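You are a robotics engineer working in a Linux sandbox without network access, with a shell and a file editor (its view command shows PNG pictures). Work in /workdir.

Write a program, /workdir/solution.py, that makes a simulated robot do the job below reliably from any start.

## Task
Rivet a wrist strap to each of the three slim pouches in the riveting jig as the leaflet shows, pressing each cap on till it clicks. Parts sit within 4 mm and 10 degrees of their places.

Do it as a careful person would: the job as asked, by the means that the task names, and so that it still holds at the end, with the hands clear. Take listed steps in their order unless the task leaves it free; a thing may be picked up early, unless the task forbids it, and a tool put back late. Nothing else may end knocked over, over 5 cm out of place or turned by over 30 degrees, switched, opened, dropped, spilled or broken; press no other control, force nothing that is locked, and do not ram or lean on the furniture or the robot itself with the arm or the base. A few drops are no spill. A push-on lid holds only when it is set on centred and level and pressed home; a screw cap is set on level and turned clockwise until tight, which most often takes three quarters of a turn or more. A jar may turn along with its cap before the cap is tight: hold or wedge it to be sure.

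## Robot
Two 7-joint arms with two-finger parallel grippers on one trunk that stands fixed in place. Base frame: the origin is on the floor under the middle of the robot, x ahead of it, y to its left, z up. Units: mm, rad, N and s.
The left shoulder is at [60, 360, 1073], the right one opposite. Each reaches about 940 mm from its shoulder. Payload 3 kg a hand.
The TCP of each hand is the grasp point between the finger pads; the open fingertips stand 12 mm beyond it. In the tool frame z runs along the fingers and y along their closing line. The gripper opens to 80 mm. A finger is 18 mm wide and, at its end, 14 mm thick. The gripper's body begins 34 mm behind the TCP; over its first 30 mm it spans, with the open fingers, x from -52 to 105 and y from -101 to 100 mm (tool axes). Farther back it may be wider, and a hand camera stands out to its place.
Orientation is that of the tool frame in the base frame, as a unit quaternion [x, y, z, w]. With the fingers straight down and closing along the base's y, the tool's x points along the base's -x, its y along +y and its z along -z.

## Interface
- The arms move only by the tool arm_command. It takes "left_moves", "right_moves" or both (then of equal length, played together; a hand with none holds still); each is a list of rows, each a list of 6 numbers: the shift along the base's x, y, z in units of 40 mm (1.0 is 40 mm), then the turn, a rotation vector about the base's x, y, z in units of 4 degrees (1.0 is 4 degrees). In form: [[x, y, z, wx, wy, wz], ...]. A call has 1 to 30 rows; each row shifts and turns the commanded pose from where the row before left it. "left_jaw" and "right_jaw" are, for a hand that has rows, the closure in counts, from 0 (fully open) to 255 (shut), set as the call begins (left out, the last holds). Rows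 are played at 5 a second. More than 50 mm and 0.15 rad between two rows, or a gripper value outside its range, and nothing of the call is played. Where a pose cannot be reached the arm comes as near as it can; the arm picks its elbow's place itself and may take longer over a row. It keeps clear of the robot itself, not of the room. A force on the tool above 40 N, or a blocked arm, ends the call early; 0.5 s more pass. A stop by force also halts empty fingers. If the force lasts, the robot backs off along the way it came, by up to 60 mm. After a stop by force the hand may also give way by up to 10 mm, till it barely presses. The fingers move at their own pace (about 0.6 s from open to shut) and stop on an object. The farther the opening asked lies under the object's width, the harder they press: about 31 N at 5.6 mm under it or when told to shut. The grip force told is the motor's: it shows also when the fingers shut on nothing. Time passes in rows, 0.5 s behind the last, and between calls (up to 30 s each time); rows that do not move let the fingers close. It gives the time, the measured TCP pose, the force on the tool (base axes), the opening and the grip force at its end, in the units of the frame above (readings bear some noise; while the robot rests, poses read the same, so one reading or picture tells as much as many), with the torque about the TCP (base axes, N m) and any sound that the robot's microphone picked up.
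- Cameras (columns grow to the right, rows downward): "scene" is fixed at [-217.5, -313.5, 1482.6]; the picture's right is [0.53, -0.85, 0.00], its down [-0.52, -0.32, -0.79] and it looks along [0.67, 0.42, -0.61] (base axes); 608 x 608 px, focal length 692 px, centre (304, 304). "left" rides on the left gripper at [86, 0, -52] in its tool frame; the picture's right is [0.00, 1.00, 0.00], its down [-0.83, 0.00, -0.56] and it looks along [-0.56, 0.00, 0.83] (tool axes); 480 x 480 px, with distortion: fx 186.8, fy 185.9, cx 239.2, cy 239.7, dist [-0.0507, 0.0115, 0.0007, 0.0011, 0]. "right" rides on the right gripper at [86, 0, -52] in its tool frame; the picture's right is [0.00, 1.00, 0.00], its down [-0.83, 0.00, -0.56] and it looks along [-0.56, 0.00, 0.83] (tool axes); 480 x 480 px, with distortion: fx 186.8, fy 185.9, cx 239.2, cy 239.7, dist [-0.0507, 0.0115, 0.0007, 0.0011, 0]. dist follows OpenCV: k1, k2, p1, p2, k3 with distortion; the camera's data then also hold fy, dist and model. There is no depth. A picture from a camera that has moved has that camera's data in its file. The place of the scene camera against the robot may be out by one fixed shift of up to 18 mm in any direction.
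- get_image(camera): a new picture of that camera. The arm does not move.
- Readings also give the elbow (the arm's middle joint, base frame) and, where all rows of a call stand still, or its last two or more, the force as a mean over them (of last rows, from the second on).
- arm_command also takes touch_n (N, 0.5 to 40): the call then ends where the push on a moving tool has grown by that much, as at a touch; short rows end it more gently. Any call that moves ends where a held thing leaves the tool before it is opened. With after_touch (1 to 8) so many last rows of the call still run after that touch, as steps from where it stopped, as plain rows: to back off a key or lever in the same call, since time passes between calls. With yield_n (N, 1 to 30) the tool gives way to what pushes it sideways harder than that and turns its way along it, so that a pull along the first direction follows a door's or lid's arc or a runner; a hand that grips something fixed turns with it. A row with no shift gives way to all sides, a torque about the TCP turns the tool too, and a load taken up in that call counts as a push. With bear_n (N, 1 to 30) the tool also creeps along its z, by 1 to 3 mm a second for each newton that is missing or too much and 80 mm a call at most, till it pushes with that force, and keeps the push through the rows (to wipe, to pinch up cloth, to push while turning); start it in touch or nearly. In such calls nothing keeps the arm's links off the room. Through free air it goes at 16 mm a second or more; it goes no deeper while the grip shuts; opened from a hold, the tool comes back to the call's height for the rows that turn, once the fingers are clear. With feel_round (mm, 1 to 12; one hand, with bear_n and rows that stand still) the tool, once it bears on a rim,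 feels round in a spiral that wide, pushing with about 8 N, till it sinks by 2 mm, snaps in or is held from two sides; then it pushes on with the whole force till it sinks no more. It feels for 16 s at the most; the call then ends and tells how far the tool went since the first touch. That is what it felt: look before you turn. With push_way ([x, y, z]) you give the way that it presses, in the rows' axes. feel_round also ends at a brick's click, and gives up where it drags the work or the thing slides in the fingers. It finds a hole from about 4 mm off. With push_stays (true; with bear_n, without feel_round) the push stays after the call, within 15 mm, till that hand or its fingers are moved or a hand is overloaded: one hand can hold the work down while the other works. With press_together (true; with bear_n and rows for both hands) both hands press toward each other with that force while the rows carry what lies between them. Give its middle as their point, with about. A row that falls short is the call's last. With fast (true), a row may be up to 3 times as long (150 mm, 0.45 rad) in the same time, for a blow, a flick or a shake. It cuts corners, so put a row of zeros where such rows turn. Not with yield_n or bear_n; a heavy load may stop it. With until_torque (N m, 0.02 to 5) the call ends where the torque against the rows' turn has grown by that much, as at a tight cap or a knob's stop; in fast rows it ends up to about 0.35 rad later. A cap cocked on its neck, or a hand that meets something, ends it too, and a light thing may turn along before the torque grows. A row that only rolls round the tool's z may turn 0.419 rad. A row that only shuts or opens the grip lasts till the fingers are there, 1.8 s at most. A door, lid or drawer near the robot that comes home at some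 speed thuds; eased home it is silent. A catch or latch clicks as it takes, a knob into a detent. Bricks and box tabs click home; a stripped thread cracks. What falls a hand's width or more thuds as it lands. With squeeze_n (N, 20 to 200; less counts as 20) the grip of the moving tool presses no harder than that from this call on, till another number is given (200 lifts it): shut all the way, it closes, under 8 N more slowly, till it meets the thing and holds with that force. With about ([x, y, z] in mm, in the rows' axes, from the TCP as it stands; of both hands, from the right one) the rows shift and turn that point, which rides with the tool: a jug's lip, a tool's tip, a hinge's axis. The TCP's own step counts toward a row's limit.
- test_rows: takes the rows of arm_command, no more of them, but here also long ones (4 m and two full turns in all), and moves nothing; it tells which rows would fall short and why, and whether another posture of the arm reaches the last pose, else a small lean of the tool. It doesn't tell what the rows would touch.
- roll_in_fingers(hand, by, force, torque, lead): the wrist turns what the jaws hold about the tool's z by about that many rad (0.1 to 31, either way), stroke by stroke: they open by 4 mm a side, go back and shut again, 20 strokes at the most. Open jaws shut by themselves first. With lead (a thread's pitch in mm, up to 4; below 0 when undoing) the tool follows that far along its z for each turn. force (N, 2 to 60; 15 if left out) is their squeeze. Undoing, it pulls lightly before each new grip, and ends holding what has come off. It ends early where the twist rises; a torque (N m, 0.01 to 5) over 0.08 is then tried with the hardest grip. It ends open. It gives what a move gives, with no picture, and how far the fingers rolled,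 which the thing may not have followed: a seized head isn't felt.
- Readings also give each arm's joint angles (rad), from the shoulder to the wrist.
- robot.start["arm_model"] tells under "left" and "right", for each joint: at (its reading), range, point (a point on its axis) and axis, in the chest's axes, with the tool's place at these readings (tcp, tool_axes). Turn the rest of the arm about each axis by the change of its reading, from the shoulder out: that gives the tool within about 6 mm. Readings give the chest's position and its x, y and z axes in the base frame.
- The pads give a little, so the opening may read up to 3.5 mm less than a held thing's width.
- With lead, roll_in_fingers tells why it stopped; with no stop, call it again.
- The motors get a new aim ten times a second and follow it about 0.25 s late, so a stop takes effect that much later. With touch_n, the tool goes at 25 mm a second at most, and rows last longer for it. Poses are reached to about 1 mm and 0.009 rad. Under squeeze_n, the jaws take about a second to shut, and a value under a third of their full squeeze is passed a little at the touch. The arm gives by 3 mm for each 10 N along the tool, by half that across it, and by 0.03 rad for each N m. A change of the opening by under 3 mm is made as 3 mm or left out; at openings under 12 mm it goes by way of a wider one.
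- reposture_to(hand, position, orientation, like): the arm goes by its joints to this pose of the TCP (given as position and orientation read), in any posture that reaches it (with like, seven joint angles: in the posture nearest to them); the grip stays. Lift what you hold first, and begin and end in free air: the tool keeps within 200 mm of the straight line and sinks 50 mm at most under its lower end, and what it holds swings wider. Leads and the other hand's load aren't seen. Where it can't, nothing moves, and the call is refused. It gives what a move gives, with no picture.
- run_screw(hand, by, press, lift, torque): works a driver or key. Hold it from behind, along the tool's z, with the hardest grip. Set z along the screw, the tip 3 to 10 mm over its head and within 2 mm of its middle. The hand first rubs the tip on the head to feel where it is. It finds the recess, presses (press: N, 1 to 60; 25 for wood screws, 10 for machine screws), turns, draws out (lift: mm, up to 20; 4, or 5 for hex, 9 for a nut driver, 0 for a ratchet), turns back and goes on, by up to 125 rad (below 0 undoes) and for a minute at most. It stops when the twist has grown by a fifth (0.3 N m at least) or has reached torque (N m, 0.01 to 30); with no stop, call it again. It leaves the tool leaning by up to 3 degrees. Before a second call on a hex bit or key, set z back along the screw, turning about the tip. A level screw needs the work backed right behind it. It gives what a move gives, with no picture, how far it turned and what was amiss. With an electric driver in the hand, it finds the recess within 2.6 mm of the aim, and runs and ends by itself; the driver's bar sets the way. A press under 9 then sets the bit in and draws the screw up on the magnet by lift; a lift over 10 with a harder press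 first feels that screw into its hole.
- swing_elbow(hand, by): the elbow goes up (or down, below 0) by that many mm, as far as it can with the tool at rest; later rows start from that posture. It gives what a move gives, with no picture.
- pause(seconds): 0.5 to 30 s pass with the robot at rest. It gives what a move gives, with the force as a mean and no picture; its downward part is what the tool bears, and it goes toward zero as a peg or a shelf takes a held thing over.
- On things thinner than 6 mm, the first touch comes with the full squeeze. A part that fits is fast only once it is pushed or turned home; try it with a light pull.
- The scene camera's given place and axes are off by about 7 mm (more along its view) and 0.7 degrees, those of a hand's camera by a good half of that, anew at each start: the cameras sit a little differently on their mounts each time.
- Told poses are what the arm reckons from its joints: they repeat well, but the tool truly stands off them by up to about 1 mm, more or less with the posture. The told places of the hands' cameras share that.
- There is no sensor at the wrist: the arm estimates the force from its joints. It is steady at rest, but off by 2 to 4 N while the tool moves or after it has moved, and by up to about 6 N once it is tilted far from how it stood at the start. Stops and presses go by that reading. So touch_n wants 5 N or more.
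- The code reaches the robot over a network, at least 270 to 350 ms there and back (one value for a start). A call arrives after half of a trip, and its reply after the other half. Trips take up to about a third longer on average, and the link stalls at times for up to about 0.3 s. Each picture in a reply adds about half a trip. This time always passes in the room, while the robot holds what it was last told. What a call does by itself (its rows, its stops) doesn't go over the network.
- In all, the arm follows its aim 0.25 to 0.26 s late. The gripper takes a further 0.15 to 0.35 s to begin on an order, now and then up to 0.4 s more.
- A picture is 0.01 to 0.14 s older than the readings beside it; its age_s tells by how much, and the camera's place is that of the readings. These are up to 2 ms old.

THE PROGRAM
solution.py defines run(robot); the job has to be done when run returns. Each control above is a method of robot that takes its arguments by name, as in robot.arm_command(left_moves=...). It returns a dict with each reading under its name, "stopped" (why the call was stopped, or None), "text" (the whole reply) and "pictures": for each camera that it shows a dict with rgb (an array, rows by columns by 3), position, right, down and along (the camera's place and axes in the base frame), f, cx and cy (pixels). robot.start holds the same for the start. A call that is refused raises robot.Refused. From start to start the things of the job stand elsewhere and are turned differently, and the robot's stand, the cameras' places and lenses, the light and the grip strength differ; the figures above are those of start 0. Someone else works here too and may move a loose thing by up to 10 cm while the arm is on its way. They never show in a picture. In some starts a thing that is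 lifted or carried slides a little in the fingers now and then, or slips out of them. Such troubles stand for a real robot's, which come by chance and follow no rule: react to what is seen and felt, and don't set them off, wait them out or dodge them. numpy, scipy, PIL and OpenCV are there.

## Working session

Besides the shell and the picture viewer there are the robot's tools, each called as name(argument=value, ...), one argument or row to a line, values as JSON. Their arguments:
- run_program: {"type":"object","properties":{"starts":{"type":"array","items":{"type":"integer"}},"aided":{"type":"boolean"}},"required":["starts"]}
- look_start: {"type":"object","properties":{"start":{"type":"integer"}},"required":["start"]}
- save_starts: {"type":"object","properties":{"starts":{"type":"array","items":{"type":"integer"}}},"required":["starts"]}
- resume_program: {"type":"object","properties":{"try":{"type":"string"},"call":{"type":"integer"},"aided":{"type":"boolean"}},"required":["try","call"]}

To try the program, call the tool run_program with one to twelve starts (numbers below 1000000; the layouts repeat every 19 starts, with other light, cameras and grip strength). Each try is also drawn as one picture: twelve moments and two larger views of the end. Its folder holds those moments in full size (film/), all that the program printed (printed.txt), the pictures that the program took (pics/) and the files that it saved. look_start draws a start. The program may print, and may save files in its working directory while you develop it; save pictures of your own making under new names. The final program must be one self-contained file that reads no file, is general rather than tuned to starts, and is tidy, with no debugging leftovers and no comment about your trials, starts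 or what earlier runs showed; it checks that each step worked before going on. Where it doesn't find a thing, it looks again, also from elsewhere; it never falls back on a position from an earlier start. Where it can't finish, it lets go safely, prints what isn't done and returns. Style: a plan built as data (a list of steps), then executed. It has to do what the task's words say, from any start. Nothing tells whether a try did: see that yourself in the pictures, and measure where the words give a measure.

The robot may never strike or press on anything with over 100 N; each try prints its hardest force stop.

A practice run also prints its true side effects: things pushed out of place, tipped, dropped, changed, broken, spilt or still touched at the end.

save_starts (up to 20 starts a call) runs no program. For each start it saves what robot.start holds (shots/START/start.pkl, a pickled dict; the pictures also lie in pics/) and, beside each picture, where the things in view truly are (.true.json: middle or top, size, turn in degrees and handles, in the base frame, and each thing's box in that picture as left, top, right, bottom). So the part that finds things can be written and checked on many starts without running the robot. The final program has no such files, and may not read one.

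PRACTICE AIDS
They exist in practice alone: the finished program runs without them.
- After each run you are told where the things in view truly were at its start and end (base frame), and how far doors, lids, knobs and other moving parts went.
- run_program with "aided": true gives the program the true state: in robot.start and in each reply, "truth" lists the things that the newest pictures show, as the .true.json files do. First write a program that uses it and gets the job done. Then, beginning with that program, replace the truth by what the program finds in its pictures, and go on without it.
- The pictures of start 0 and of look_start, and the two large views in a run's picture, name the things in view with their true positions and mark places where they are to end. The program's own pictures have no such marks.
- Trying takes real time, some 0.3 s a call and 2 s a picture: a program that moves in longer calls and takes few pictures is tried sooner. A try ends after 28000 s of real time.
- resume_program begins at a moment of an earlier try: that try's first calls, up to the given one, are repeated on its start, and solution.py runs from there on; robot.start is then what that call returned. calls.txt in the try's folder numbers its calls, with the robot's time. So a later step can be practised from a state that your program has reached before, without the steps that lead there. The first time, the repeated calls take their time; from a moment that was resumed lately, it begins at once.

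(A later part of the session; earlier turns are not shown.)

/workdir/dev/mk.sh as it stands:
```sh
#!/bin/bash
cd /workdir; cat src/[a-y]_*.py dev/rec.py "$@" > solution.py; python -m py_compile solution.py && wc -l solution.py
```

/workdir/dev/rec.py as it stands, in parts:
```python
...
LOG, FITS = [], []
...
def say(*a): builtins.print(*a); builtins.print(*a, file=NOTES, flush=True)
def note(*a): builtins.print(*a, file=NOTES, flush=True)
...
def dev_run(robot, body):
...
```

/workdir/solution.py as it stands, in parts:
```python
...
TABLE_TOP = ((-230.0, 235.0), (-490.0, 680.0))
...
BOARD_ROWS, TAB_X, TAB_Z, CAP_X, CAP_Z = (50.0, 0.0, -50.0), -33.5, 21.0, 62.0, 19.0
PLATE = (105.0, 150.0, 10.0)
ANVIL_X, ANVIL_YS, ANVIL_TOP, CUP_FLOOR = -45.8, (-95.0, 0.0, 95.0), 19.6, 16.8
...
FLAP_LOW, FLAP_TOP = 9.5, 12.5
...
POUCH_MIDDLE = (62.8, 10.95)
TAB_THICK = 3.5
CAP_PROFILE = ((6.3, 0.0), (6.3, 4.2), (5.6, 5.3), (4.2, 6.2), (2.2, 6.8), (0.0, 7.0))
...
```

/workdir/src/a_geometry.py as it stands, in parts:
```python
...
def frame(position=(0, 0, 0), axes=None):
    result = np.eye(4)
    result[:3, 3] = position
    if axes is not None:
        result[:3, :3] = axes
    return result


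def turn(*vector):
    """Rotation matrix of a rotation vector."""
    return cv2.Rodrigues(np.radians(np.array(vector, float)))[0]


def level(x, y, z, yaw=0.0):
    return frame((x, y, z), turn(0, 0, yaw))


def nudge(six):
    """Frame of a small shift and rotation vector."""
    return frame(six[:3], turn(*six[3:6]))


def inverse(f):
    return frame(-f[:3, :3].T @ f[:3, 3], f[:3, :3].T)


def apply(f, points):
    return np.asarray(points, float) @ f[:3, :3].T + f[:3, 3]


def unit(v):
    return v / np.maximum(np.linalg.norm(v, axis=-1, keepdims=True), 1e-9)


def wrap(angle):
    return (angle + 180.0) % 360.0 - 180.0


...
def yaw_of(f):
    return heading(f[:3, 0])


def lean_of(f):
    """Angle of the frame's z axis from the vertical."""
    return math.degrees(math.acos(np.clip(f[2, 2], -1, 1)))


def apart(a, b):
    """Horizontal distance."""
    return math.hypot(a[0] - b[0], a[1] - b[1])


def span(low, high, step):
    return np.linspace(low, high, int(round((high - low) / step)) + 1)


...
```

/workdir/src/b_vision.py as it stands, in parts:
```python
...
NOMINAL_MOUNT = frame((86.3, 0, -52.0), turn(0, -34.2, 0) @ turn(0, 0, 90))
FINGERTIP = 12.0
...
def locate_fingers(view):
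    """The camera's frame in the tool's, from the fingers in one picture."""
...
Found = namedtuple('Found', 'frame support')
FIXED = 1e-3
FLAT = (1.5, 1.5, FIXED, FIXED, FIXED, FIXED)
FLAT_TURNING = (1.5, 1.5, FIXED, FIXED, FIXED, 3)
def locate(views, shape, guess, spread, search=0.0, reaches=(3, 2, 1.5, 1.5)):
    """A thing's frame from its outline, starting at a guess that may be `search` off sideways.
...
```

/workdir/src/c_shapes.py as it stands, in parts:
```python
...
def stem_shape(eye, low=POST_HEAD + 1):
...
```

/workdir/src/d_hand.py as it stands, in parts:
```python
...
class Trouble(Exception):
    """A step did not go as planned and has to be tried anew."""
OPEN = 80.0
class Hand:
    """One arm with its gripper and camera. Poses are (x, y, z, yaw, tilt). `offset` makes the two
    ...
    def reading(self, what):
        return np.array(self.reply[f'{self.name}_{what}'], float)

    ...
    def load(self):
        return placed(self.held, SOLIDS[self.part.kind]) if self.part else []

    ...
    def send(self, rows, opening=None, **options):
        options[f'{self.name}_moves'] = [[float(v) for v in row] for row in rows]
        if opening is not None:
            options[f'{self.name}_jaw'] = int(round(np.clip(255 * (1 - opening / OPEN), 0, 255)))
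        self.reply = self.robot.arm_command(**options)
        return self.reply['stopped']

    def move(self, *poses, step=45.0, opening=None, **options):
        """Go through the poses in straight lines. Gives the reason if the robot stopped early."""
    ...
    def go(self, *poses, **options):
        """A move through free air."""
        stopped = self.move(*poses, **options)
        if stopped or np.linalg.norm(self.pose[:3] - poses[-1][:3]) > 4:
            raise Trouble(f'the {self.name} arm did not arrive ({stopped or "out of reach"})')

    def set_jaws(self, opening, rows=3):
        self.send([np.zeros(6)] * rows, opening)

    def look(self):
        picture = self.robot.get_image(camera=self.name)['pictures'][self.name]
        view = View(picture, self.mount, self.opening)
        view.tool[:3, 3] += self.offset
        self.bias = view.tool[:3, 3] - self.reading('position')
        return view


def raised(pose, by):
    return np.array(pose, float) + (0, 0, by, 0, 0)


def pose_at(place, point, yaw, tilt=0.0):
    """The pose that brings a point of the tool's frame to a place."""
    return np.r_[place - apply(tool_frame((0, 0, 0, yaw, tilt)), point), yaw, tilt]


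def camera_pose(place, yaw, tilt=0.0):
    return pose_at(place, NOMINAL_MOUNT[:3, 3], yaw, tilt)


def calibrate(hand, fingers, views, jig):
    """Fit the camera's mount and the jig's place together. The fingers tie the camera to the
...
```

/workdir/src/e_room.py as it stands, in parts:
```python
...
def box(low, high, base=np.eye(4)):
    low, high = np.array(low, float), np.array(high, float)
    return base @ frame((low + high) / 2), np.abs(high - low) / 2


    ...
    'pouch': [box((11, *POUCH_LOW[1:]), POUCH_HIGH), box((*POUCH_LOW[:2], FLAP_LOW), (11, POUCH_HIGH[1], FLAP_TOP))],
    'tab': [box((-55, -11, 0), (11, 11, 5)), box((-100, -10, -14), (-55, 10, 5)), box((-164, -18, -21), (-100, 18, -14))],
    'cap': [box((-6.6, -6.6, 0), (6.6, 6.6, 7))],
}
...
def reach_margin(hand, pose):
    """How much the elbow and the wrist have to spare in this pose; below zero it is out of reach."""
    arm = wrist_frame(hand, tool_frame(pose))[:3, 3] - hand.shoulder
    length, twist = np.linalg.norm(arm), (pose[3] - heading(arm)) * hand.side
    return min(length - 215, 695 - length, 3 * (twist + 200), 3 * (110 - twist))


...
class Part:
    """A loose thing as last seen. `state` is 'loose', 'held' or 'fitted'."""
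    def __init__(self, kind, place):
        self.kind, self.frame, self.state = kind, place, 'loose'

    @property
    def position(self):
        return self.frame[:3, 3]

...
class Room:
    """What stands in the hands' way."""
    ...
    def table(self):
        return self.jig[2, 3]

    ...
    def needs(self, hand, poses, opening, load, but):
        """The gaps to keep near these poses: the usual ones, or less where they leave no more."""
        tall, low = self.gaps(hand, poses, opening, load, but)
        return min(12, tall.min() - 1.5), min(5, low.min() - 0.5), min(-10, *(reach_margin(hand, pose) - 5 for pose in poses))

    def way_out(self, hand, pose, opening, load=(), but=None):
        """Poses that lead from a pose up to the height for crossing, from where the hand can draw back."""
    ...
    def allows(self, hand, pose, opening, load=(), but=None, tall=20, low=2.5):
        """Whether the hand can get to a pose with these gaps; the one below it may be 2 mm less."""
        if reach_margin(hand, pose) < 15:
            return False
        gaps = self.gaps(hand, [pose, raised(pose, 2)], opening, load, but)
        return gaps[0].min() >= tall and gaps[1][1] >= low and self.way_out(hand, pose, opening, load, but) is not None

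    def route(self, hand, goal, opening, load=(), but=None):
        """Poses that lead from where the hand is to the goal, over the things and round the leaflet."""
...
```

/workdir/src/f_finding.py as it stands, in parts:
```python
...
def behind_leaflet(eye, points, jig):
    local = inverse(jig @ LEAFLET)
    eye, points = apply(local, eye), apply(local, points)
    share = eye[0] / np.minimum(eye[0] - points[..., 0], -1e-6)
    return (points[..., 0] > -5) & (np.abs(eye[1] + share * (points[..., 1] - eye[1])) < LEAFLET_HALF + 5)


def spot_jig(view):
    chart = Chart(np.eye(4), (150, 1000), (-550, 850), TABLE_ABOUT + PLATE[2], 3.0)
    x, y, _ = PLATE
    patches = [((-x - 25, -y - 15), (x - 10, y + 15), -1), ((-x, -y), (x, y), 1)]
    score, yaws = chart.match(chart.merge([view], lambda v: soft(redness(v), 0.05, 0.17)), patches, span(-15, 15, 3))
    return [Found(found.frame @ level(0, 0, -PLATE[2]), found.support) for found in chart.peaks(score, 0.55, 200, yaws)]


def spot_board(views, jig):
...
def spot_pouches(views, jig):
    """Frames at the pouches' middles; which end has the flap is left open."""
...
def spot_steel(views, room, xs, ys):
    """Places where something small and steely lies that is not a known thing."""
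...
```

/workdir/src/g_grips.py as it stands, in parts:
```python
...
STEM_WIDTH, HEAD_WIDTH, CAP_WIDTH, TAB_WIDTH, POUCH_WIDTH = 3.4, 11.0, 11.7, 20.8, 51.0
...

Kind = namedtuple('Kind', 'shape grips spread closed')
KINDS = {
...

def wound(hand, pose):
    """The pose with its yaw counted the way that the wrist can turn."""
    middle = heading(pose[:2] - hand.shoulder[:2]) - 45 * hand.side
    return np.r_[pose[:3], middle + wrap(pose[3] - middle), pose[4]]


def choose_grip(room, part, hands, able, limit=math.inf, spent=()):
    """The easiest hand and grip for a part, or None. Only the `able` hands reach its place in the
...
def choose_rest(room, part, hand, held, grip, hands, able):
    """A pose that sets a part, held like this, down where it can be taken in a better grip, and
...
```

```bash
cd /workdir && python - <<'E'
p='src/e_room.py'; s=open(p).read()
s=s.replace("box((-100, -10, -14), (-55, 10, 5)), box((-164, -18, -21), (-100, 18, -14))]","box((-100, -10, -14), (-55, 10, 5)),\n            box((-125, -18, -21), (-100, 18, -10)), box((-164, -18, -21), (-125, 18, -20))]")
s=s.replace("return min(12, tall.min() - 1.5)","return min(20, tall.min() - 1.5)")
open(p,'w').write(s)
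p='src/g_grips.py'; s=open(p).read()
a=s.index("Kind = namedtuple"); b=s.index("def wound")
s=s[:a]+'''Kind = namedtuple('Kind', 'shape spread support grips centre closed')
Kind.__doc__ = """How a part is measured, and the least support for believing it; its grips, a point
on the plane between the fingers, and the opening asked of them to hold it."""
KINDS = {
    'post': Kind(post_shape, FLAT, 0.4, post_grips, (0, 0, 8), 0),
    'pouch': Kind(pouch_shape, FLAT_TURNING, 0.4, pouch_grips, (*POUCH_MIDDLE, 11), POUCH_WIDTH - 1),
    'tab': Kind(tab_shape, FLAT_TURNING, 0.4, tab_grips, (0, 0, 0), 0),
    'cap': Kind(cap_shape, FLAT, 0.4, cap_grips, (0, 0, 0), 0),
}


'''+s[b:]
open(p,'w').write(s)
E
cat > src/h_job.py <<'E'


# ---------------------------------------------------------------- the work

PARKED = (330.0, 560.0, 1000.0)
OVERVIEWS = ((380, 165), (380, 400), (380, -80))
CALIBRATION_VIEWS = (((-85, 0, 200), 0, 0), ((-60, 30, 120), -30, 15), ((-110, -30, 110), 30, 0))
LEFT_VIEWS = ((-110, 260, 280), (-110, 460, 280))
RIGHT_VIEWS = ((-190, -60, 170), (-180, -240, 170), (-180, -410, 170), (0, -410, 170), (0, -260, 170))
STILL = np.zeros(6)


class Job:
    def __init__(self, robot):
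        self.left, self.right = self.hands = Hand(robot, 'left'), Hand(robot, 'right')
        self.active, self.room = None, None
        self.fitted = {}

    # ------------------------------------------------------------ moving

    def park(self, hand):
        goal = np.array([PARKED[0], PARKED[1] * hand.side, PARKED[2], 0, 0])
        if self.room:
            self.follow(hand, self.room.route(hand, goal, hand.opening, hand.load, hand.part))
        else:
            x, y, z, yaw, tilt = hand.pose
            hand.go((min(x, 380), y, max(z, PARKED[2]), yaw, tilt), goal)
        self.active = None

    def follow(self, hand, way, opening=None):
        """Go along a way; slowly, and minding any touch, where it runs close to the leaflet or the wall."""
        for goal in way:
            poses = np.linspace(hand.pose, goal, 2 + int(apart(hand.pose, goal) / 20))
            gaps = self.room.gaps(hand, poses, hand.opening, hand.load, only_tall=True)
            for tight, run in itertools.groupby(zip(np.minimum(gaps[:-1], gaps[1:]) < 16, poses[1:]), lambda piece: piece[0]):
                options = {'step': 5, 'touch_n': 10} if tight else {'step': 30 if hand.part else 45}
                hand.go(list(run)[-1][1], opening=opening, **options)

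    def travel(self, hand, goal, opening=None):
        if self.active not in (None, hand):
            self.park(self.active)
        self.active = hand
        self.follow(hand, self.room.route(hand, goal, max(hand.opening, opening or 0), hand.load, hand.part), opening)

    def hands_for(self, place):
        """Both hands, the handier one first."""
        return sorted(self.hands, key=lambda hand: apart(hand.shoulder, place) - 120 * (hand is self.active))

    def anvil(self, station):
        return self.room.jig @ level(ANVIL_X, ANVIL_YS[station], ANVIL_TOP)

    def able(self, station):
        """The hands that can work at a station."""
        return [hand for hand in self.hands if reach_margin(hand, np.r_[apply(self.anvil(station), (70, 0, 0)), 0, 0]) > 25]

    # ------------------------------------------------------------ looking

    def find_jig(self):
        for hand in self.hands:
            self.park(hand)
        for x, y in OVERVIEWS:
            self.left.go((x, y, PARKED[2], 0, 0))
            view = self.left.look()
            view.mount = NOMINAL_MOUNT @ nudge(locate_fingers(view).x)
            for found in spot_jig(view):
                self.room, self.active = Room(found.frame), self.left
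                return
        raise Trouble('the jig is not in sight')

    def calibrate_camera(self, name):
        """The left hand also fixes the jig's place; the right one is then made to agree with it."""
        hand, views = getattr(self, name), []
        for (x, y, z), yaw, tilt in CALIBRATION_VIEWS:
            place = apply(self.room.jig, (x, y * hand.side - 70 * (hand is self.right), z))
            self.travel(hand, camera_pose(place, yaw * hand.side, tilt), OPEN)
            views.append(hand.look())
        found = calibrate(hand, views, views, self.room.jig)
        if found.support < 0.45:
            raise Trouble(f'the {name} camera does not make out the jig')
        if hand is self.left:
            self.room.jig = found.frame
        else:
            shift = self.room.jig[:3, 3] - found.frame[:3, 3]
            hand.offset, hand.bias = hand.offset + shift, hand.bias + shift

    def look_over(self, places):
        """Pictures from above these places, or from as near to them as a hand gets."""
        views = []
        for place in places:
            for back, hand in itertools.product((0, 40, 80, 120, 160), self.hands_for(place)):
                pose = camera_pose(place - (back, 0, 0), 0)
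                if self.room.allows(hand, pose, OPEN, tall=25):
                    self.travel(hand, pose, OPEN)
                    views.append(hand.look())
                    break
        return views

    def look_closely(self, place, height, count):
        """Up to so many pictures of a place, each from another side."""
        for hand in self.hands_for(place):
            poses, rays = [], []
            for back, yaw in itertools.product((15, 70, 110, 150), (0, 45, -45, 90, -90, 20, -20)):
                ray = turn(0, 0, yaw) @ (-back, 0, height)
                pose = camera_pose(place + ray, yaw)
                if len(poses) < count and all(unit(ray) @ other < 0.9 for other in rays) \
                        and not behind_leaflet(place + ray, place, self.room.jig) and self.room.allows(hand, pose, 30, low=8):
                    poses.append(pose)
                    rays.append(unit(ray))
            if poses:
                break
        views = []
        for pose in poses:
            self.travel(hand, pose, 30)
            views.append(hand.look())
        return views

    def examine(self, kind, guess):
        """The frame of a part that lies near a guess, or None if there is none."""
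        settle, height, count = {'post': (settle_post, 105, 3), 'pouch': (settle_pouch, 150, 1)}[kind]
        views = self.look_closely(guess[:3, 3], height, count)
        found = settle(views, guess) if views else Found(guess, 0)
        return found.frame if found.support >= KINDS[kind].support + 0.1 else None

    def missing(self, kind):
        return len(ANVIL_YS) - sum(part.kind == kind for part in self.room.parts)

    def gather(self, kind, views):
        """Examine what looks like a part of this kind in the pictures, till none is missing."""
        room = self.room
        guesses = spot_pouches(views, room.jig) if kind == 'pouch' else spot_steel(views, room, (-215, 225), TABLE_TOP[1])
        for guess in guesses[:self.missing(kind) + 4]:
            centres = [apply(part.frame, KINDS[kind].centre) for part in room.parts if part.kind == kind]
            if self.missing(kind) and all(apart(centre, guess.frame[:3, 3]) > 12 for centre in centres):
                place = self.examine(kind, guess.frame)
                if place is not None:
                    room.parts.append(Part(kind, place))

    def find_pouches(self):
        self.gather('pouch', self.look_over(apply(self.room.jig, LEFT_VIEWS)))

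    def find_small_parts(self):
        room = self.room
        views = self.look_over(apply(room.jig, RIGHT_VIEWS))
        for guess in spot_board(views, room.jig)[:1]:
            room.board = locate(views, board_shape, guess.frame, (3, 3, FIXED, FIXED, FIXED, 2), 0, (5, 4, 3, 2, 1.5)).frame
            for y in BOARD_ROWS:
                room.parts += [Part('tab', room.board @ level(TAB_X, y, TAB_Z)), Part('cap', room.board @ level(CAP_X, y, CAP_Z))]
        if room.board is None:
            raise Trouble('the board is not in sight')
        self.gather('post', views)

    def search(self, kind, last):
        """Look for a part that is gone: round where it last was, then all over the table."""
        height = 260 if kind == 'pouch' else 170
        nearby = [np.r_[last[:2] + shift, self.room.table + height] for shift in ((-110, 60), (-110, -60), (-10, -60), (-10, 60))]
        everywhere = apply(self.room.jig, [(x, y, height) for y in span(560, -400, -160) for x in (-180, 0)])
        for places in (nearby, everywhere):
            if self.missing(kind):
                self.gather(kind, self.look_over(places))

    def lose(self, part):
        self.room.parts.remove(part)
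        self.search(part.kind, apply(part.frame, KINDS[part.kind].centre))

    # ------------------------------------------------------------ handling

    def pick(self, part, hand, grip):
        """Look at the part once more from above the grip, then take it and lift it."""
        room, kind = self.room, KINDS[part.kind]
        self.travel(hand, room.way_out(hand, grip.pose, grip.opening, (), part)[-1], grip.opening)
        spread = kind.spread if lean_of(part.frame) < 10 else (0.7, 0.7, 0.7, FIXED, FIXED, FIXED)
        found = locate([hand.look()], kind.shape, part.frame, spread, 4 if lean_of(part.frame) < 10 else 0)
        if found.support < kind.support:
            self.lose(part)
            raise Trouble(f'a {part.kind} was no longer where it had been')
        change = found.frame @ inverse(part.frame)
        part.frame = found.frame
        pose = np.r_[apply(change, grip.pose[:3])[:2], grip.pose[2], grip.pose[3] + yaw_of(change), grip.pose[4]]
        way = room.way_out(hand, pose, grip.opening, (), part)
        if not way:
            raise Trouble(f'no room round the {part.kind}')
        part.spent.append((hand, pose))
        hand.move(*way[::-1], step=5, touch_n=8)
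        if np.linalg.norm(hand.pose[:3] - pose[:3]) > 2.5:
            raise Trouble(f'the fingers met something beside the {part.kind}')
        hand.set_jaws(kind.closed, 4)
        if abs(hand.opening - grip.width) > 2 + 0.04 * grip.width and not (grip.grade and 2 < hand.opening < 14):
            hand.set_jaws(grip.opening)
            self.follow(hand, way[1:])
            self.lose(part)
            raise Trouble(f'the fingers did not get the {part.kind}')
        hand.take(part, kind.centre)
        part.spent.pop()
        self.follow(hand, way[1:])

    def set_down(self, hand, grip, able):
        """Put what the hand holds on a free spot and see how it came to lie."""
        part = hand.part
        pose, rest = choose_rest(self.room, part, hand, hand.held, grip, self.hands_for(hand.pose), able)
        self.travel(hand, raised(pose, 8))
        hand.move(raised(pose, -6), step=1.5, touch_n=6)
        self.release(hand, grip.opening, rest)
        place = self.examine(part.kind, rest @ frame(KINDS[part.kind].centre * np.array((1, 1, 0))) if grip.grade < 2 else level(*apply(rest, (0, 0, 4))[:2], self.room.table))
        if place is None:
            self.lose(part)
        else:
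            part.frame = place

    def release(self, hand, opening, place, rise=25):
        hand.set_jaws(opening)
        hand.part.frame, hand.part.state, hand.part = place, 'loose', None
        hand.go(raised(hand.pose, rise), step=8)

    def fetch(self, kind, station):
        """Get a part of this kind into a hand, gripped as the jig needs it."""
        able = self.able(station)
        for _ in range(6):
            loose = [part for part in self.room.parts if part.kind == kind and part.state == 'loose']
            if not loose:
                self.search(kind, self.room.jig[:3, 3])
                raise Trouble(f'no {kind} was to hand')
            for limit, part in itertools.product((5, 15, math.inf), sorted(loose, key=lambda part: apart(part.position, self.anvil(station)[:3, 3]))):
                choice = choose_grip(self.room, part, self.hands_for(part.position), able, limit, part.spent)
                if choice:
                    break
            else:
                raise Trouble(f'no {kind} can be got at')
            hand, grip = choice
            self.pick(part, hand, grip)
            if grip.grade == 0:
                return hand
            self.set_down(hand, grip, able)
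        raise Trouble(f'no good grip on a {kind}')

    # ------------------------------------------------------------ assembling

    def over(self, hand, place):
        """The pose that brings the held part's origin to a place, square to the jig."""
        twist = wrap(yaw_of(hand.tool @ hand.held) - hand.pose[3]) if hand.part.kind in ('pouch', 'tab') else 0
        return pose_at(place, hand.held[:3, 3], yaw_of(self.room.jig) - twist)

    def remeasure(self, hand, view, shape, spread, least):
        """Find the held part in a picture; gives how far it sits from where it was thought to."""
        before = view.tool @ hand.held
        found = locate([view], shape, before, spread, 3)
        if found.support < least:
            raise Trouble(f'the {hand.part.kind} does not sit in the fingers as it should')
        hand.held = inverse(view.tool) @ found.frame
        return apart(before[:3, 3], found.frame[:3, 3])

    def height_over(self, hand, place):
        return apply(hand.tool, hand.held[:3, 3])[2] - place[2]

    def keep(self, part, station, place):
        part.frame, part.state = place, 'fitted'
        self.fitted[part.kind, station] = part

    def set_post(self, station):
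        hand = self.fetch('post', station)
        post, anvil = hand.part, self.anvil(station)
        self.travel(hand, self.over(hand, anvil[:3, 3] + (0, 0, 20)))
        view = hand.look()
        cup = locate([view], anvil_shape, anvil, FLAT, 3).frame[:3, 3]
        self.remeasure(hand, view, head_shape, FLAT, 0.3)
        hand.go(self.over(hand, cup + (0, 0, 1.5)), step=5)
        hand.send([STILL] * 3, bear_n=8, feel_round=3)
        depth = self.height_over(hand, cup)
        note('post depth', depth)
        seat = level(*cup[:2], self.room.table + CUP_FLOOR)
        self.release(hand, 20, seat)
        found = locate([hand.look()], post_shape, seat, FLAT)
        if depth > -1.5 or found.support < 0.35 or apart(found.frame[:3, 3], cup) > 1.5:
            self.lose(post)
            raise Trouble('the post does not stand in its anvil')
        self.keep(post, station, seat)

    def lay_pouch(self, station):
        hand = self.fetch('pouch', station)
        pouch, post = hand.part, self.fitted['post', station]
        seat = np.r_[post.position[:2], self.room.table + PLATE[2]]
        for _ in range(3):
            self.travel(hand, self.over(hand, seat + (17, 0, 29)))
            view = hand.look()
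            seat[:2] = locate([view], post_shape, post.frame, FLAT).frame[:2, 3]
            self.remeasure(hand, view, flap_shape, (2, 2, 1, 1, 1, 3), 0.3)
            hand.go(self.over(hand, seat + (0, 0, 22)), step=8)
            hand.move(self.over(hand, seat - (0, 0, 3)), step=2, touch_n=6)
            note('pouch height', self.height_over(hand, seat))
            if self.height_over(hand, seat) < 2:
                break
            hand.move(raised(hand.pose, 20), step=8)
        else:
            raise Trouble('the pouch does not go over its post')
        place = level(*seat, yaw_of(self.room.jig))
        self.release(hand, 70, place, 30)
        found = locate([hand.look()], pouch_shape, place, FLAT_TURNING)
        if found.support < 0.4 or apart(found.frame[:3, 3], seat) > 2 or abs(yaw_of(inverse(place) @ found.frame)) > 5:
            self.lose(pouch)
            raise Trouble('the pouch does not lie in its place')
        self.keep(pouch, station, found.frame)

    def find_stem(self, view, station, low):
        """Where the stem of a station's post is, from what shows of it above this height."""
        def bare_stem_shape(eye):
            return stem_shape(eye, low - CUP_FLOOR)
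        return locate([view], bare_stem_shape, self.fitted['post', station].frame, (0.6, 0.6, FIXED, FIXED, FIXED, FIXED), 0, (2.5, 1.5, 1.5))

    def lay_tab(self, station):
        hand = self.fetch('tab', station)
        tab, height = hand.part, PLATE[2] + FLAP_TOP
        seat = np.r_[self.fitted['post', station].position[:2], self.room.table + height]
        self.travel(hand, self.over(hand, seat + (0, -20, 40)))
        hand.go(self.over(hand, seat + (0, -20, 22)), step=10)
        view = hand.look()
        seat[:2] = self.find_stem(view, station, height).frame[:2, 3]
        self.remeasure(hand, view, tab_shape, (1, 1, FIXED, FIXED, FIXED, 2), 0.1)
        hand.go(self.over(hand, seat + (0, 0, 14)), step=8)
        hand.move(self.over(hand, seat - (0, 0, 3)), step=1.5, touch_n=6)
        note('tab height', self.height_over(hand, seat))
        if self.height_over(hand, seat) > 2:
            hand.send([STILL] * 3, bear_n=8, feel_round=3)
            note('tab height', self.height_over(hand, seat))
        if self.height_over(hand, seat) > 2:
            raise Trouble('the tab does not go over its post')
        place = level(*seat, yaw_of(self.room.jig))
        self.release(hand, 34, place)
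        found = locate([hand.look()], tab_shape, place, FLAT_TURNING)
        self.keep(tab, station, found.frame)

    def set_cap(self, station):
        hand = self.fetch('cap', station)
        cap, height = hand.part, PLATE[2] + FLAP_TOP + TAB_THICK
        seat = np.r_[self.fitted['post', station].position[:2], self.room.table + height]
        self.travel(hand, self.over(hand, seat + (4, 0, 20)))
        view = hand.look()
        seat[:2] = self.find_stem(view, station, height).frame[:2, 3]
        self.remeasure(hand, view, cap_shape, (1, 1, FIXED, FIXED, FIXED, FIXED), 0.1)
        hand.go(self.over(hand, seat + (0, 0, 9)), step=6)
        hand.move(self.over(hand, seat - (0, 0, 2)), step=1, touch_n=5)
        note('cap height', self.height_over(hand, seat))
        if self.height_over(hand, seat) > 3.8:
            hand.send([STILL] * 3, bear_n=6, feel_round=3)
            note('cap height', self.height_over(hand, seat))
        place = level(*apply(hand.tool, hand.held[:3, 3]))
        self.release(hand, 26, place, 16)
        found = locate([hand.look()], cap_shape, place, FLAT)
        self.keep(cap, station, found.frame)

    def press_cap(self, station):
        cap = self.fitted['cap', station]
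        hand = [hand for hand in self.hands_for(cap.position) if hand in self.able(station)][0]
        top = pose_at(cap.position + (0, 0, CAP_PROFILE[-1][1]), (0, 0, FINGERTIP), yaw_of(self.room.jig))
        self.travel(hand, raised(top, 7), 0)
        hand.set_jaws(0)
        hand.move(raised(top, -4), step=1, touch_n=5)
        note('press touch', hand.pose[2] - self.room.table)
        clicked, pushed = False, 0.0
        while not clicked and pushed < 15 and hand.reading('force')[2] < 32:
            hand.send([(0, 0, -1.5 / 40, 0, 0, 0), STILL])
            clicked, pushed = 'snap' in str(hand.reply.get('heard')), pushed + 1.5
        note('pressed', clicked, pushed, hand.reading('force'))
        hand.send([(0, 0, (pushed + 16) / 160, 0, 0, 0)] * 4)
        if not clicked:
            raise Trouble('the cap did not click')
        hand.set_jaws(30)
        hand.look()

    def recover(self):
        hand = self.active
        if hand and hand.part:
            raise SystemError('held')

    def clear_hands(self):
        if self.active:
            self.park(self.active)
E
cat > src/y_plan.py <<'E'


# ---------------------------------------------------------------- the plan

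Step = namedtuple('Step', 'title action arguments')
STATIONS = {2: 'left', 1: 'middle', 0: 'right'}
TRIES = 6

PLAN = [
    Step('find the jig', Job.find_jig, ()),
    Step('calibrate the left camera', Job.calibrate_camera, ('left',)),
    Step('find the pouches', Job.find_pouches, ()),
    Step('calibrate the right camera', Job.calibrate_camera, ('right',)),
    Step('find the posts, tabs and caps', Job.find_small_parts, ()),
    *[Step(f'set a post into the {name} anvil', Job.set_post, (station,)) for station, name in STATIONS.items()],
    *[Step(f'lay a pouch over the {name} post', Job.lay_pouch, (station,)) for station, name in STATIONS.items()],
    *[Step(f'lay a strap tab over the {name} post', Job.lay_tab, (station,)) for station, name in STATIONS.items()],
    *[step for station, name in STATIONS.items() for step in (
        Step(f'set a cap on the {name} post', Job.set_cap, (station,)),
        Step(f'press the {name} cap till it clicks', Job.press_cap, (station,)))],
    Step('clear the hands', Job.clear_hands, ()),
]


def attempt(job, robot, step):
    for _ in range(TRIES):
        try:
            step.action(job, *step.arguments)
            return True
        except (Trouble, robot.Refused) as trouble:
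            print(f'{step.title}: {trouble}')
            job.recover()
    return False


def run(robot):
    job = Job(robot)
    for step in PLAN:
        if not attempt(job, robot, step):
            print('Not done:', step.title)
            return
    print('All three straps are riveted.')
E
python - <<'E'
p='/workdir/src/d_hand.py'; s=open(p).read()
s=s.replace("""    def look(self):""","""    def take(self, part, centre):
        \"\"\"Note that the fingers hold a part; in shutting they have drawn its centre between them.\"\"\"
        self.part, self.held, part.state = part, inverse(self.tool) @ part.frame, 'held'
        self.held[1, 3] -= apply(self.held, centre)[1]

    def look(self):""")
open(p,'w').write(s)
p='/workdir/src/e_room.py'; s=open(p).read()
s=s.replace("""        self.kind, self.frame, self.state = kind, place, 'loose'
""","""        self.kind, self.frame, self.state = kind, place, 'loose'
        self.spent = []
""")
s=s.replace("""`state` is 'loose', 'held' or 'fitted'.\"\"\"""","""`state` is 'loose', 'held' or 'fitted'; `spent` lists the grips that failed.\"\"\"""")
open(p,'w').write(s)
E
cat > dev/full.py <<'E'
_run = run
_attempt = attempt
def attempt(job, robot, step):
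    note('==', step.title, f'(call {len(LOG)})')
    return _attempt(job, robot, step)
def print(*a): say(f'[{len(LOG)}]', *a)
def body(r):
    t0 = time.time()
    try:
        _run(r)
    finally:
        say('calls', len(LOG), 'pictures', sum(e[0] == 'get_image' for e in LOG), 'sim', LOG[-1][2].get('time_s'), 'real', round(time.time() - t0))
def run(robot): dev_run(robot, body)
E
dev/mk.sh dev/full.py
```

```text
1603 solution.py
```

run_program(
  starts=[0],
  aided=true,
)

```text
start 0: the program ran to its end; ended at 236 s after 127 calls; force stops 0; side effects: none; picture: runs/016_start0/film.png
truly, at the start (base frame, mm): rivet post middle [289.0, 116.0, 747.0], turned -100.0 degrees; slim pouch middle [453.0, 487.0, 751.0], turned -175.0 degrees; short strap tab middle [346.0, 9.0, 763.0], turned -176.0 degrees; rivet post middle [592.0, -124.0, 747.0], turned 124.0 degrees; slim pouch middle [522.0, 589.0, 751.0], turned 176.0 degrees; short strap tab middle [350.0, -41.0, 763.0], turned -176.0 degrees; rivet post middle [498.0, -48.0, 756.0], turned -77.0 degrees; slim pouch middle [391.0, 734.0, 751.0], turned 57.0 degrees; short strap tab middle [353.0, -91.0, 763.0], turned -176.0 degrees; rivet cap middle [465.0, 17.0, 763.0], turned -86.0 degrees; rivet cap middle [468.0, -33.0, 763.0], turned -86.0 degrees; rivet cap middle [471.0, -83.0, 763.0], turned -86.0 degrees; strap leaflet middle [634.0, 265.0, 888.0], turned -90.0 degrees; riveting jig middle [465.0, 265.0, 754.0], turned -90.0 degrees; rivet board middle [406.0, -37.0, 751.0], turned -86.0 degrees; short wrist strap middle [264.0, -97.0, 750.0]
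truly, at the end (base frame, mm): slim pouch middle [482.0, 370.0, 761.0], turned 180.0 degrees; short strap tab middle [346.0, 9.0, 763.0], turned -176.0 degrees; rivet post middle [420.0, 170.0, 764.0], turned 133.0 degrees; slim pouch middle [523.0, 589.0, 784.0], turned 176.0 degrees; short strap tab middle [350.0, -41.0, 763.0], turned -176.0 degrees; rivet post middle [420.0, 265.0, 764.0], turned -74.0 degrees; slim pouch middle [391.0, 734.0, 751.0], turned 57.0 degrees; short strap tab middle [353.0, -91.0, 763.0], turned -176.0 degrees; rivet cap middle [465.0, 17.0, 763.0], turned -86.0 degrees; rivet cap middle [468.0, -33.0, 763.0], turned -86.0 degrees; rivet cap middle [471.0, -83.0, 763.0], turned -86.0 degrees; riveting jig middle [465.0, 265.0, 754.0], turned -90.0 degrees; strap leaflet middle [634.0, 265.0, 888.0], turned -90.0 degrees
[128] lay a pouch over the middle post: the left arm did not arrive (stopped in row 2 (left hand): the held thing left the tool; the commanded pose is now the measured one)
calls 128 pictures 39 sim 235.7 real 173
Traceback (most recent call last):
  File "solution.py", line 1528, in attempt
    step.action(job, *step.arguments)
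    ~~~~~~~~~~~^^^^^^^^^^^^^^^^^^^^^^
  File "solution.py", line 1403, in lay_pouch
    hand = self.fetch('pouch', station)
  File "solution.py", line 1354, in fetch
    self.pick(part, hand, grip)
    ~~~~~~~~~^^^^^^^^^^^^^^^^^^
  File "solution.py", line 1319, in pick
    self.follow(hand, way[1:])
    ~~~~~~~~~~~^^^^^^^^^^^^^^^
  File "solution.py", line 1162, in follow
    hand.go(list(run)[-1][1], opening=opening, **options)
    ~~~~~~~^^^^^^^^^^^^^^^^^^^^^^^^^^^^^^^^^^^^^^^^^^^^^^
  File "solution.py", line 568, in go
    raise Trouble(f'the {self.name} arm did not arrive ({stopped or "out of reach"})')
<run_path>.Trouble: the left arm did not arrive (stopped in row 2 (left hand): the held thing left the tool; the commanded pose is now the measured one)

During handling of the above exception, another exception occurred:

Traceback (most recent call last):
  File "solution.py", line 1586, in dev_run
    body(rec)
    ~~~~^^^^^
  File "solution.py", line 1600, in body
    _run(r)
    ~~~~^^^
  File "solution.py", line 1539, in run
    if not attempt(job, robot, step):
           ~~~~~~~^^^^^^^^^^^^^^^^^^
  File "solution.py", line 1595, in attempt
    return _attempt(job, robot, step)
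  File "solution.py", line 1532, in attempt
    job.recover()
    ~~~~~~~~~~~^^
  File "solution.py", line 1496, in recover
    raise SystemError('held')
SystemError: held
```

```bash
cd /workdir && cut -c1-220 runs/016_start0/notes.txt | grep -v "fit.*post_shape pics \[[0-9]*, " | sed -n '45,175p'
```

```text
  #44 t=76.9 l [357.8, 114.5, 793.0] F [0.7, 0.6, 0.8] w 30.2 {'left_jaw': 159}  
  #46 t=79.5 l [299.7, 127.4, 793.2] F [1.5, 0.0, 1.3] w 30.2 {'left_jaw': 159}  
  #48 t=83.3 l [299.0, 104.6, 793.2] F [-0.3, 0.7, 0.9] w 30.2 {'left_jaw': 159}  
  #50 t=86.5 l [445.6, 333.1, 895.9] F [0.3, -1.4, 1.4] w 30.2   
  #51 t=88.7 l [329.1, 559.6, 999.9] F [0.9, -0.5, 0.0] w 30.2   
  #52 t=93.0 r [606.8, -130.8, 793.2] F [0.0, -1.4, 0.9] w 29.9 {'right_jaw': 159}  
  #54 t=96.3 r [569.6, -130.5, 793.9] F [0.6, -0.9, 0.6] w 29.9 {'right_jaw': 159}  
  #56 t=99.5 r [546.2, -79.3, 792.9] F [0.3, -1.8, 0.9] w 29.9 {'right_jaw': 159}  
  #58 t=101.8 r [445.8, -63.9, 797.5] F [-1.1, -0.9, 1.0] w 29.9 {'right_jaw': 159}  
  #59 t=103.5 r [571.2, -47.9, 802.3] F [1.1, -2.3, 0.3] w 29.9 {'right_jaw': 159}  
  #61 t=106.1 r [510.0, -36.6, 802.2] F [0.5, -1.2, 1.1] w 29.9 {'right_jaw': 159}  
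  #63 t=109.9 r [510.0, -59.5, 802.4] F [-1.1, -2.2, 1.7] w 29.9 {'right_jaw': 159}  
== set a post into the left anvil (call 65)
  #65 t=114.4 r [331.6, -559.6, 999.7] F [-1.0, 0.1, -0.3] w 29.9   
  #66 t=116.7 l [445.3, 337.4, 894.5] F [-0.4, 0.1, 1.1] w 20.0 {'left_jaw': 191}  
  #67 t=119.7 l [294.0, 115.8, 791.6] F [0.8, -0.6, -0.3] w 20.0 {'left_jaw': 191}  
  fit34 post_shape pics [68] at [287.53 116.13 740.15] yaw -0.0 lean 0.0 moved [-0.59  0.05 -0.  ] support 0.88
  #69 t=122.7 l [293.8, 115.4, 756.1] F [1.3, 0.2, 3.5] w 20.0 {'touch_n': 8}  
  #70 t=125.5 l [293.8, 115.4, 756.3] F [1.2, 0.0, 3.5] w 3.4 {'left_jaw': 255}  
  #71 t=126.8 l [292.6, 115.9, 790.7] F [1.2, -0.2, 0.2] w 3.4   
  #72 t=127.9 l [292.8, 116.1, 795.3] F [0.4, -0.9, 1.1] w 3.4   
  #73 t=130.7 l [424.7, 360.7, 796.1] F [0.9, -1.4, 1.7] w 3.4   
  fit35 anvil_shape pics [74] at [419.06 360.32 759.75] yaw 0.0 lean 0.0 moved [0.26 0.01 0.  ] support 0.90
  fit36 head_shape pics [74] at [418.79 360.65 779.81] yaw -0.1 lean 0.1 moved [ 0.02 -0.1  -0.  ] support 0.62
  #75 t=133.0 l [425.0, 359.7, 777.9] F [-0.3, -0.4, 2.6] w 3.4   
  #76 t=138.2 l [425.0, 360.5, 772.2] F [2.2, -1.7, 1.6] w 3.4 {'bear_n': 8, 'feel_round': 3} stopped in row 3 (left hand): it sank and bears again, or is held from two sides; the commanded pose is now the measured one {
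post depth -3.869723690128126
  #77 t=140.1 l [425.0, 360.5, 772.2] F [1.1, 0.0, 2.2] w 20.3 {'left_jaw': 191}  
  #78 t=141.8 l [424.5, 360.7, 797.0] F [1.0, 0.2, -0.8] w 20.3   
  fit37 post_shape pics [79] at [418.57 360.74 756.95] yaw -0.0 lean 0.0 moved [-0.49  0.42 -0.  ] support 0.93
== set a post into the middle anvil (call 80)
  #80 t=145.3 l [501.8, -48.8, 791.1] F [0.5, 0.7, 1.1] w 20.3 {'left_jaw': 191}  
  fit38 post_shape pics [81] at [497.18 -47.97 749.15] yaw -0.0 lean 0.0 moved [ 0.5  -0.11  0.  ] support 0.88
  #82 t=148.1 l [503.6, -48.2, 765.5] F [-0.5, -1.4, 1.5] w 20.3 {'touch_n': 8}  
  #83 t=150.1 l [503.5, -48.2, 765.7] F [-0.5, -1.4, 1.5] w 3.4 {'left_jaw': 255}  
  #84 t=151.3 l [502.5, -49.2, 790.8] F [0.2, -0.5, 1.4] w 3.4   
  #85 t=152.4 l [502.6, -48.8, 795.5] F [-0.5, 0.4, 0.3] w 3.4   
  #86 t=155.5 l [425.4, 263.8, 796.5] F [0.8, -0.5, 0.5] w 3.4   
  fit39 anvil_shape pics [87] at [419.01 265.21 759.75] yaw 0.0 lean 0.0 moved [ 0.2 -0.1  0. ] support 0.84
  fit40 head_shape pics [87] at [418.54 264.   780.3 ] yaw -0.1 lean 0.1 moved [-0.38 -0.05  0.  ] support 0.80
  #88 t=157.7 l [425.6, 265.8, 777.6] F [0.1, -0.7, 1.9] w 3.4   
  #89 t=163.5 l [425.3, 264.8, 773.1] F [-0.3, 1.7, 2.9] w 3.4 {'bear_n': 8, 'feel_round': 3} stopped in row 3 (left hand): it sank and bears again, or is held from two sides; the commanded pose is now the measured one {
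post depth -2.8603309736921574
  #90 t=165.4 l [425.3, 264.8, 773.1] F [0.2, 0.3, 1.3] w 20.3 {'left_jaw': 191}  
  #91 t=167.0 l [425.5, 264.5, 797.7] F [0.4, -0.1, 0.8] w 20.3   
  fit41 post_shape pics [92] at [418.63 264.91 756.95] yaw 0.0 lean 0.0 moved [-0.38 -0.3  -0.  ] support 0.81
== set a post into the right anvil (call 93)
  #93 t=170.3 l [328.8, 560.0, 998.9] F [0.5, -0.7, 1.2] w 20.3   
  #94 t=173.9 r [596.7, -124.2, 791.5] F [-1.0, -1.2, 0.1] w 19.8 {'right_jaw': 191}  
  fit42 post_shape pics [95] at [ 590.6  -123.53  740.15] yaw 0.0 lean 0.0 moved [-0.17  0.12 -0.  ] support 0.96
  #96 t=177.1 r [598.1, -123.8, 756.5] F [-0.4, 0.6, 1.6] w 19.8 {'touch_n': 8}  
  #97 t=179.2 r [598.1, -123.9, 756.7] F [-0.4, 0.7, 1.7] w 3.1 {'right_jaw': 255}  
  #98 t=180.5 r [596.5, -123.5, 790.6] F [-0.5, -1.9, -0.7] w 3.4   
  #99 t=181.6 r [596.4, -123.7, 795.8] F [-0.4, -1.4, -0.4] w 3.4   
  #100 t=184.8 r [426.8, 170.3, 794.8] F [0.2, -0.2, 0.0] w 3.4   
  fit43 anvil_shape pics [101] at [418.86 170.45 759.75] yaw 0.0 lean 0.0 moved [0.04 0.13 0.  ] support 0.83
  fit44 head_shape pics [101] at [420.17 170.84 779.54] yaw -0.1 lean 0.1 moved [0.59 0.2  0.  ] support 0.83
  #102 t=187.0 r [425.5, 170.0, 777.4] F [0.2, -1.1, 0.1] w 3.4   
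  #103 t=193.5 r [425.8, 169.7, 773.0] F [-0.1, -0.8, 0.5] w 3.4 {'bear_n': 8, 'feel_round': 3} stopped in row 3 (right hand): it sank and bears again, or is held from two sides; the commanded pose is now the measured on
post depth -2.018504940039861
  #104 t=195.4 r [425.5, 169.8, 773.0] F [-0.8, -1.3, 0.2] w 20.3 {'right_jaw': 191}  
  #105 t=197.0 r [425.3, 170.0, 797.5] F [0.3, -0.9, 1.0] w 20.3   
  fit45 post_shape pics [106] at [417.74 170.14 756.95] yaw 0.0 lean 0.0 moved [-1.13 -0.31 -0.  ] support 0.74
== lay a pouch over the left post (call 107)
  #107 t=202.0 r [331.7, -559.7, 1000.4] F [0.2, 0.0, 0.8] w 20.3   
  #108 t=204.4 l [445.5, 486.2, 790.5] F [0.5, -0.9, 1.4] w 67.9 {'left_jaw': 38}  
  fit46 pouch_shape pics [109] at [390.68 470.4  740.15] yaw 6.0 lean 0.0 moved [0.12 0.05 0.  ] support 0.61
  #110 t=207.6 l [444.6, 487.3, 755.1] F [0.2, 0.4, 1.4] w 67.9 {'touch_n': 8}  
  #111 t=209.2 l [444.5, 487.3, 755.3] F [0.1, 0.3, 1.1] w 47.3 {'left_jaw': 96} stopped in row 2 (left hand): the held thing left the tool; the commanded pose is now the measured one 
  #112 t=211.2 l [444.7, 486.1, 789.9] F [-0.1, 0.2, 1.1] w 51.2   
  #113 t=212.3 l [444.3, 486.3, 795.5] F [0.7, 0.7, -0.1] w 51.2   
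  #114 t=214.0 l [485.1, 387.9, 794.3] F [-0.6, 0.0, 0.7] w 51.2   
  #115 t=215.6 l [491.6, 371.2, 795.2] F [0.5, 0.8, 0.7] w 51.2 {'touch_n': 10}  
  #116 t=216.7 l [491.8, 371.2, 794.2] F [-0.4, 1.3, 0.5] w 51.2 {'touch_n': 10}  
  fit47 post_shape pics [117] at [418.99 360.75 756.95] yaw 0.0 lean 0.0 moved [-0.07  0.43 -0.  ] support 0.72
  fit48 flap_shape pics [117] at [437.19 362.34 778.17] yaw 1.2 lean 2.7 moved [ 0.96  1.7  -0.73] support 0.59
  #118 t=218.7 l [473.9, 368.2, 787.2] F [0.7, 0.8, 1.5] w 51.2   
  #119 t=222.2 l [473.5, 368.3, 764.5] F [0.2, -0.2, 5.7] w 51.0 {'touch_n': 6}  
pouch height -1.6767765341375025
  #120 t=224.0 l [473.3, 368.6, 763.4] F [0.2, 0.4, 2.8] w 69.9 {'left_jaw': 32}  
  #121 t=225.7 l [473.7, 368.0, 792.9] F [-0.5, 0.3, -0.6] w 69.9   
  fit49 pouch_shape pics [122] at [418.44 359.4  750.15] yaw 0.3 lean 0.0 moved [-0.54 -1.35  0.  ] support 0.56
== lay a pouch over the middle post (call 123)
  #123 t=228.9 l [514.4, 588.2, 791.2] F [0.3, 0.1, 0.8] w 67.1 {'left_jaw': 38}  
  fit50 pouch_shape pics [124] at [458.12 581.78 740.15] yaw -3.5 lean 0.0 moved [ 0.31 -0.27  0.  ] support 0.64
  #125 t=232.8 l [513.7, 590.6, 754.6] F [1.1, -0.4, 1.8] w 67.1 {'touch_n': 8}  
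  #126 t=234.3 l [513.8, 590.6, 754.6] F [1.5, -0.4, 2.1] w 49.7 {'left_jaw': 96} stopped in row 2 (left hand): the held thing left the tool; the commanded pose is now the measured one 
  #127 t=235.7 l [513.9, 589.4, 787.0] F [1.8, 0.2, 0.8] w 50.2  stopped in row 2 (left hand): the held thing left the tool; the commanded pose is now the measured one 
[128] lay a pouch over the middle post: the left arm did not arrive (stopped in row 2 (left hand): the held thing left the tool; the commanded pose is now the measured one)
calls 128 pictures 39 sim 235.7 real 173
Traceback (most recent call last):
  File "solution.py", line 1528, in attempt
    step.action(job, *step.arguments)
    ~~~~~~~~~~~^^^^^^^^^^^^^^^^^^^^^^
  File "solution.py", line 1403, in lay_pouch
    hand = self.fetch('pouch', station)
  File "solution.py", line 1354, in fetch
    self.pick(part, hand, grip)
    ~~~~~~~~~^^^^^^^^^^^^^^^^^^
  File "solution.py", line 1319, in pick
    self.follow(hand, way[1:])
    ~~~~~~~~~~~^^^^^^^^^^^^^^^
  File "solution.py", line 1162, in follow
    hand.go(list(run)[-1][1], opening=opening, **options)
    ~~~~~~~^^^^^^^^^^^^^^^^^^^^^^^^^^^^^^^^^^^^^^^^^^^^^^
  File "solution.py", line 568, in go
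    raise Trouble(f'the {self.name} arm did not arrive ({stopped or "out of reach"})')
<run_path>.Trouble: the left arm did not arrive (stopped in row 2 (left hand): the held thing left the tool; the commanded pose is now the measured one)

During handling of the above exception, another exception occurred:

Traceback (most recent call last):
  File "solution.py", line 1586, in dev_run
    body(rec)
    ~~~~^^^^^
  File "solution.py", line 1600, in body
    _run(r)
    ~~~~^^^
  File "solution.py", line 1539, in run
    if not attempt(job, robot, step):
           ~~~~~~~^^^^^^^^^^^^^^^^^^
  File "solution.py", line 1595, in attempt
    return _attempt(job, robot, step)
  File "solution.py", line 1532, in attempt
    job.recover()
    ~~~~~~~~~~~^^
  File "solution.py", line 1496, in recover
    raise SystemError('held')
SystemError: held
```

```bash
cd /workdir/dev && cat > t21.py <<'E'
import pickle,glob,sys,numpy as np
np.set_printoptions(precision=1,suppress=True,linewidth=200)
D=pickle.load(open(glob.glob(f'/workdir/runs/{sys.argv[1]}*/log.pkl')[0],'rb'))['log']
cmd={h:np.array(D[0][2][h+'_position']) for h in('left','right')}
for i,(n,kw,rep) in enumerate(D):
    if n!='arm_command': continue
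    h='left' if 'left_moves' in kw else 'right'
    d=np.array(kw[h+'_moves'])[:,:3].sum(0)*40; cmd[h]=cmd[h]+d
    m=np.array(rep[h+'_position'])
    if rep['stopped']: cmd[h]=m
    if i>=int(sys.argv[2]): print(i,h[0],'d',d,'e',m-cmd[h],'T' if 'touch_n' in kw else '', 'S' if rep['stopped'] else '',rep[h+'_grip_force'] if h+'_jaw' in kw or i>108 else '')
E
python t21.py 016 66
```

```text
66 l d [ 115.9 -222.  -104.6] e [1.  1.5 0.6]   0.1
67 l d [-151.8 -221.7 -103.8] e [1.4 1.6 1.5]   0.0
69 l d [ -0.5   0.2 -35.7] e [1.7 1.  1.7] T  
70 l d [0. 0. 0.] e [1.7 1.  1.9]   31.5
71 l d [-0.3  0.6 34.6] e [0.9 1.  1.6]   
72 l d [0.  0.  4.6] e [1.1 1.2 1.6]   
73 l d [132.3 244.1   0.6] e [0.7 1.7 1.8]   
75 l d [  0.2  -0.3 -18.6] e [0.8 0.9 2.2]   
76 l d [0. 0. 0.] e [0. 0. 0.]  S 
77 l d [0. 0. 0.] e [0. 0. 0.]   0.1
78 l d [ 0.  0. 25.] e [-0.5  0.2 -0.2]   
80 l d [  78.  -408.5   -6.3] e [-1.2 -0.8  0.2]   0.1
82 l d [  0.9  -0.2 -26. ] e [-0.3  0.1  0.6] T  
83 l d [0. 0. 0.] e [-0.4  0.1  0.8]   31.2
84 l d [-0.8 -0.8 25.4] e [-0.5 -0.1  0.5]   
85 l d [0.  0.  4.9] e [-0.4  0.3  0.3]   
86 l d [-77.4 313.    0.8] e [-0.2 -0.2  0.5]   
88 l d [  0.5   1.3 -19.1] e [-0.5  0.5  0.7]   
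89 l d [0. 0. 0.] e [0. 0. 0.]  S 
90 l d [0. 0. 0.] e [0. 0. 0.]   0.0
91 l d [ 0.  0. 25.] e [ 0.2 -0.3 -0.4]   
93 l d [-95.1 295.6 201.9] e [-1.4 -0.4 -1.1]   
94 r d [ 265.6  435.8 -208.3] e [ 1.  -1.5  0.2]   0.1
96 r d [  0.6   0.5 -35.4] e [ 1.8 -1.6  0.6] T  
97 r d [0. 0. 0.] e [ 1.8 -1.7  0.8]   30.9
98 r d [-0.8  0.2 34.4] e [ 1.1 -1.5  0.2]   
99 r d [0.  0.  5.1] e [ 1.  -1.7  0.3]   
100 r d [-170.1  293.9    0.5] e [ 1.5 -1.5 -1.2]   
102 r d [ -1.4  -0.3 -18.3] e [ 1.5 -1.5 -0.3]   
103 r d [0. 0. 0.] e [0. 0. 0.]  S 
104 r d [0. 0. 0.] e [-0.3  0.1  0. ]   0.1
105 r d [ 0.  0. 25.] e [-0.5  0.3 -0.5]   
107 r d [ -93.9 -729.9  202.4] e [-0.2  0.5 -0. ]   
108 l d [ 115.8  -73.2 -208.1] e [-0.5 -1.  -1.4]   0.2
110 l d [ -0.9   0.8 -36. ] e [-0.5 -0.6 -0.7] T  0.1
111 l d [0. 0. 0.] e [0. 0. 0.]  S 22.1
112 l d [ 0.1 -0.3 35.2] e [ 0.1 -0.9 -0.6]   6.1
113 l d [0.  0.  4.9] e [-0.3 -0.7  0.1]   6.1
114 l d [ 40.5 -98.8  -0.6] e [ 0.  -0.2 -0.5]   6.3
115 l d [  6.4 -16.9   0.5] e [ 0.1 -0.  -0.1] T  6.1
116 l d [-0.1 -0.2 -1.2] e [0.4 0.2 0.1] T  6.2
118 l d [-18.   -2.6  -6.3] e [ 0.5 -0.2 -0.6]   6.3
119 l d [ -0.    0.  -24.3] e [ 0.1 -0.1  0.9] T  6.2
120 l d [0. 0. 0.] e [-0.1  0.2 -0.2]   0.1
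121 l d [ 0.  0. 30.] e [ 0.3 -0.4 -0.7]   0.0
123 l d [ 40.4 221.2  -2.3] e [ 0.6 -1.4 -0.1]   0.0
125 l d [ -0.2   1.3 -36.2] e [ 0.  -0.3 -0.5] T  0.1
126 l d [0. 0. 0.] e [0. 0. 0.]  S 5.9
127 l d [ 0.4 -1.1 36.4] e [0. 0. 0.]  S 8.5
```

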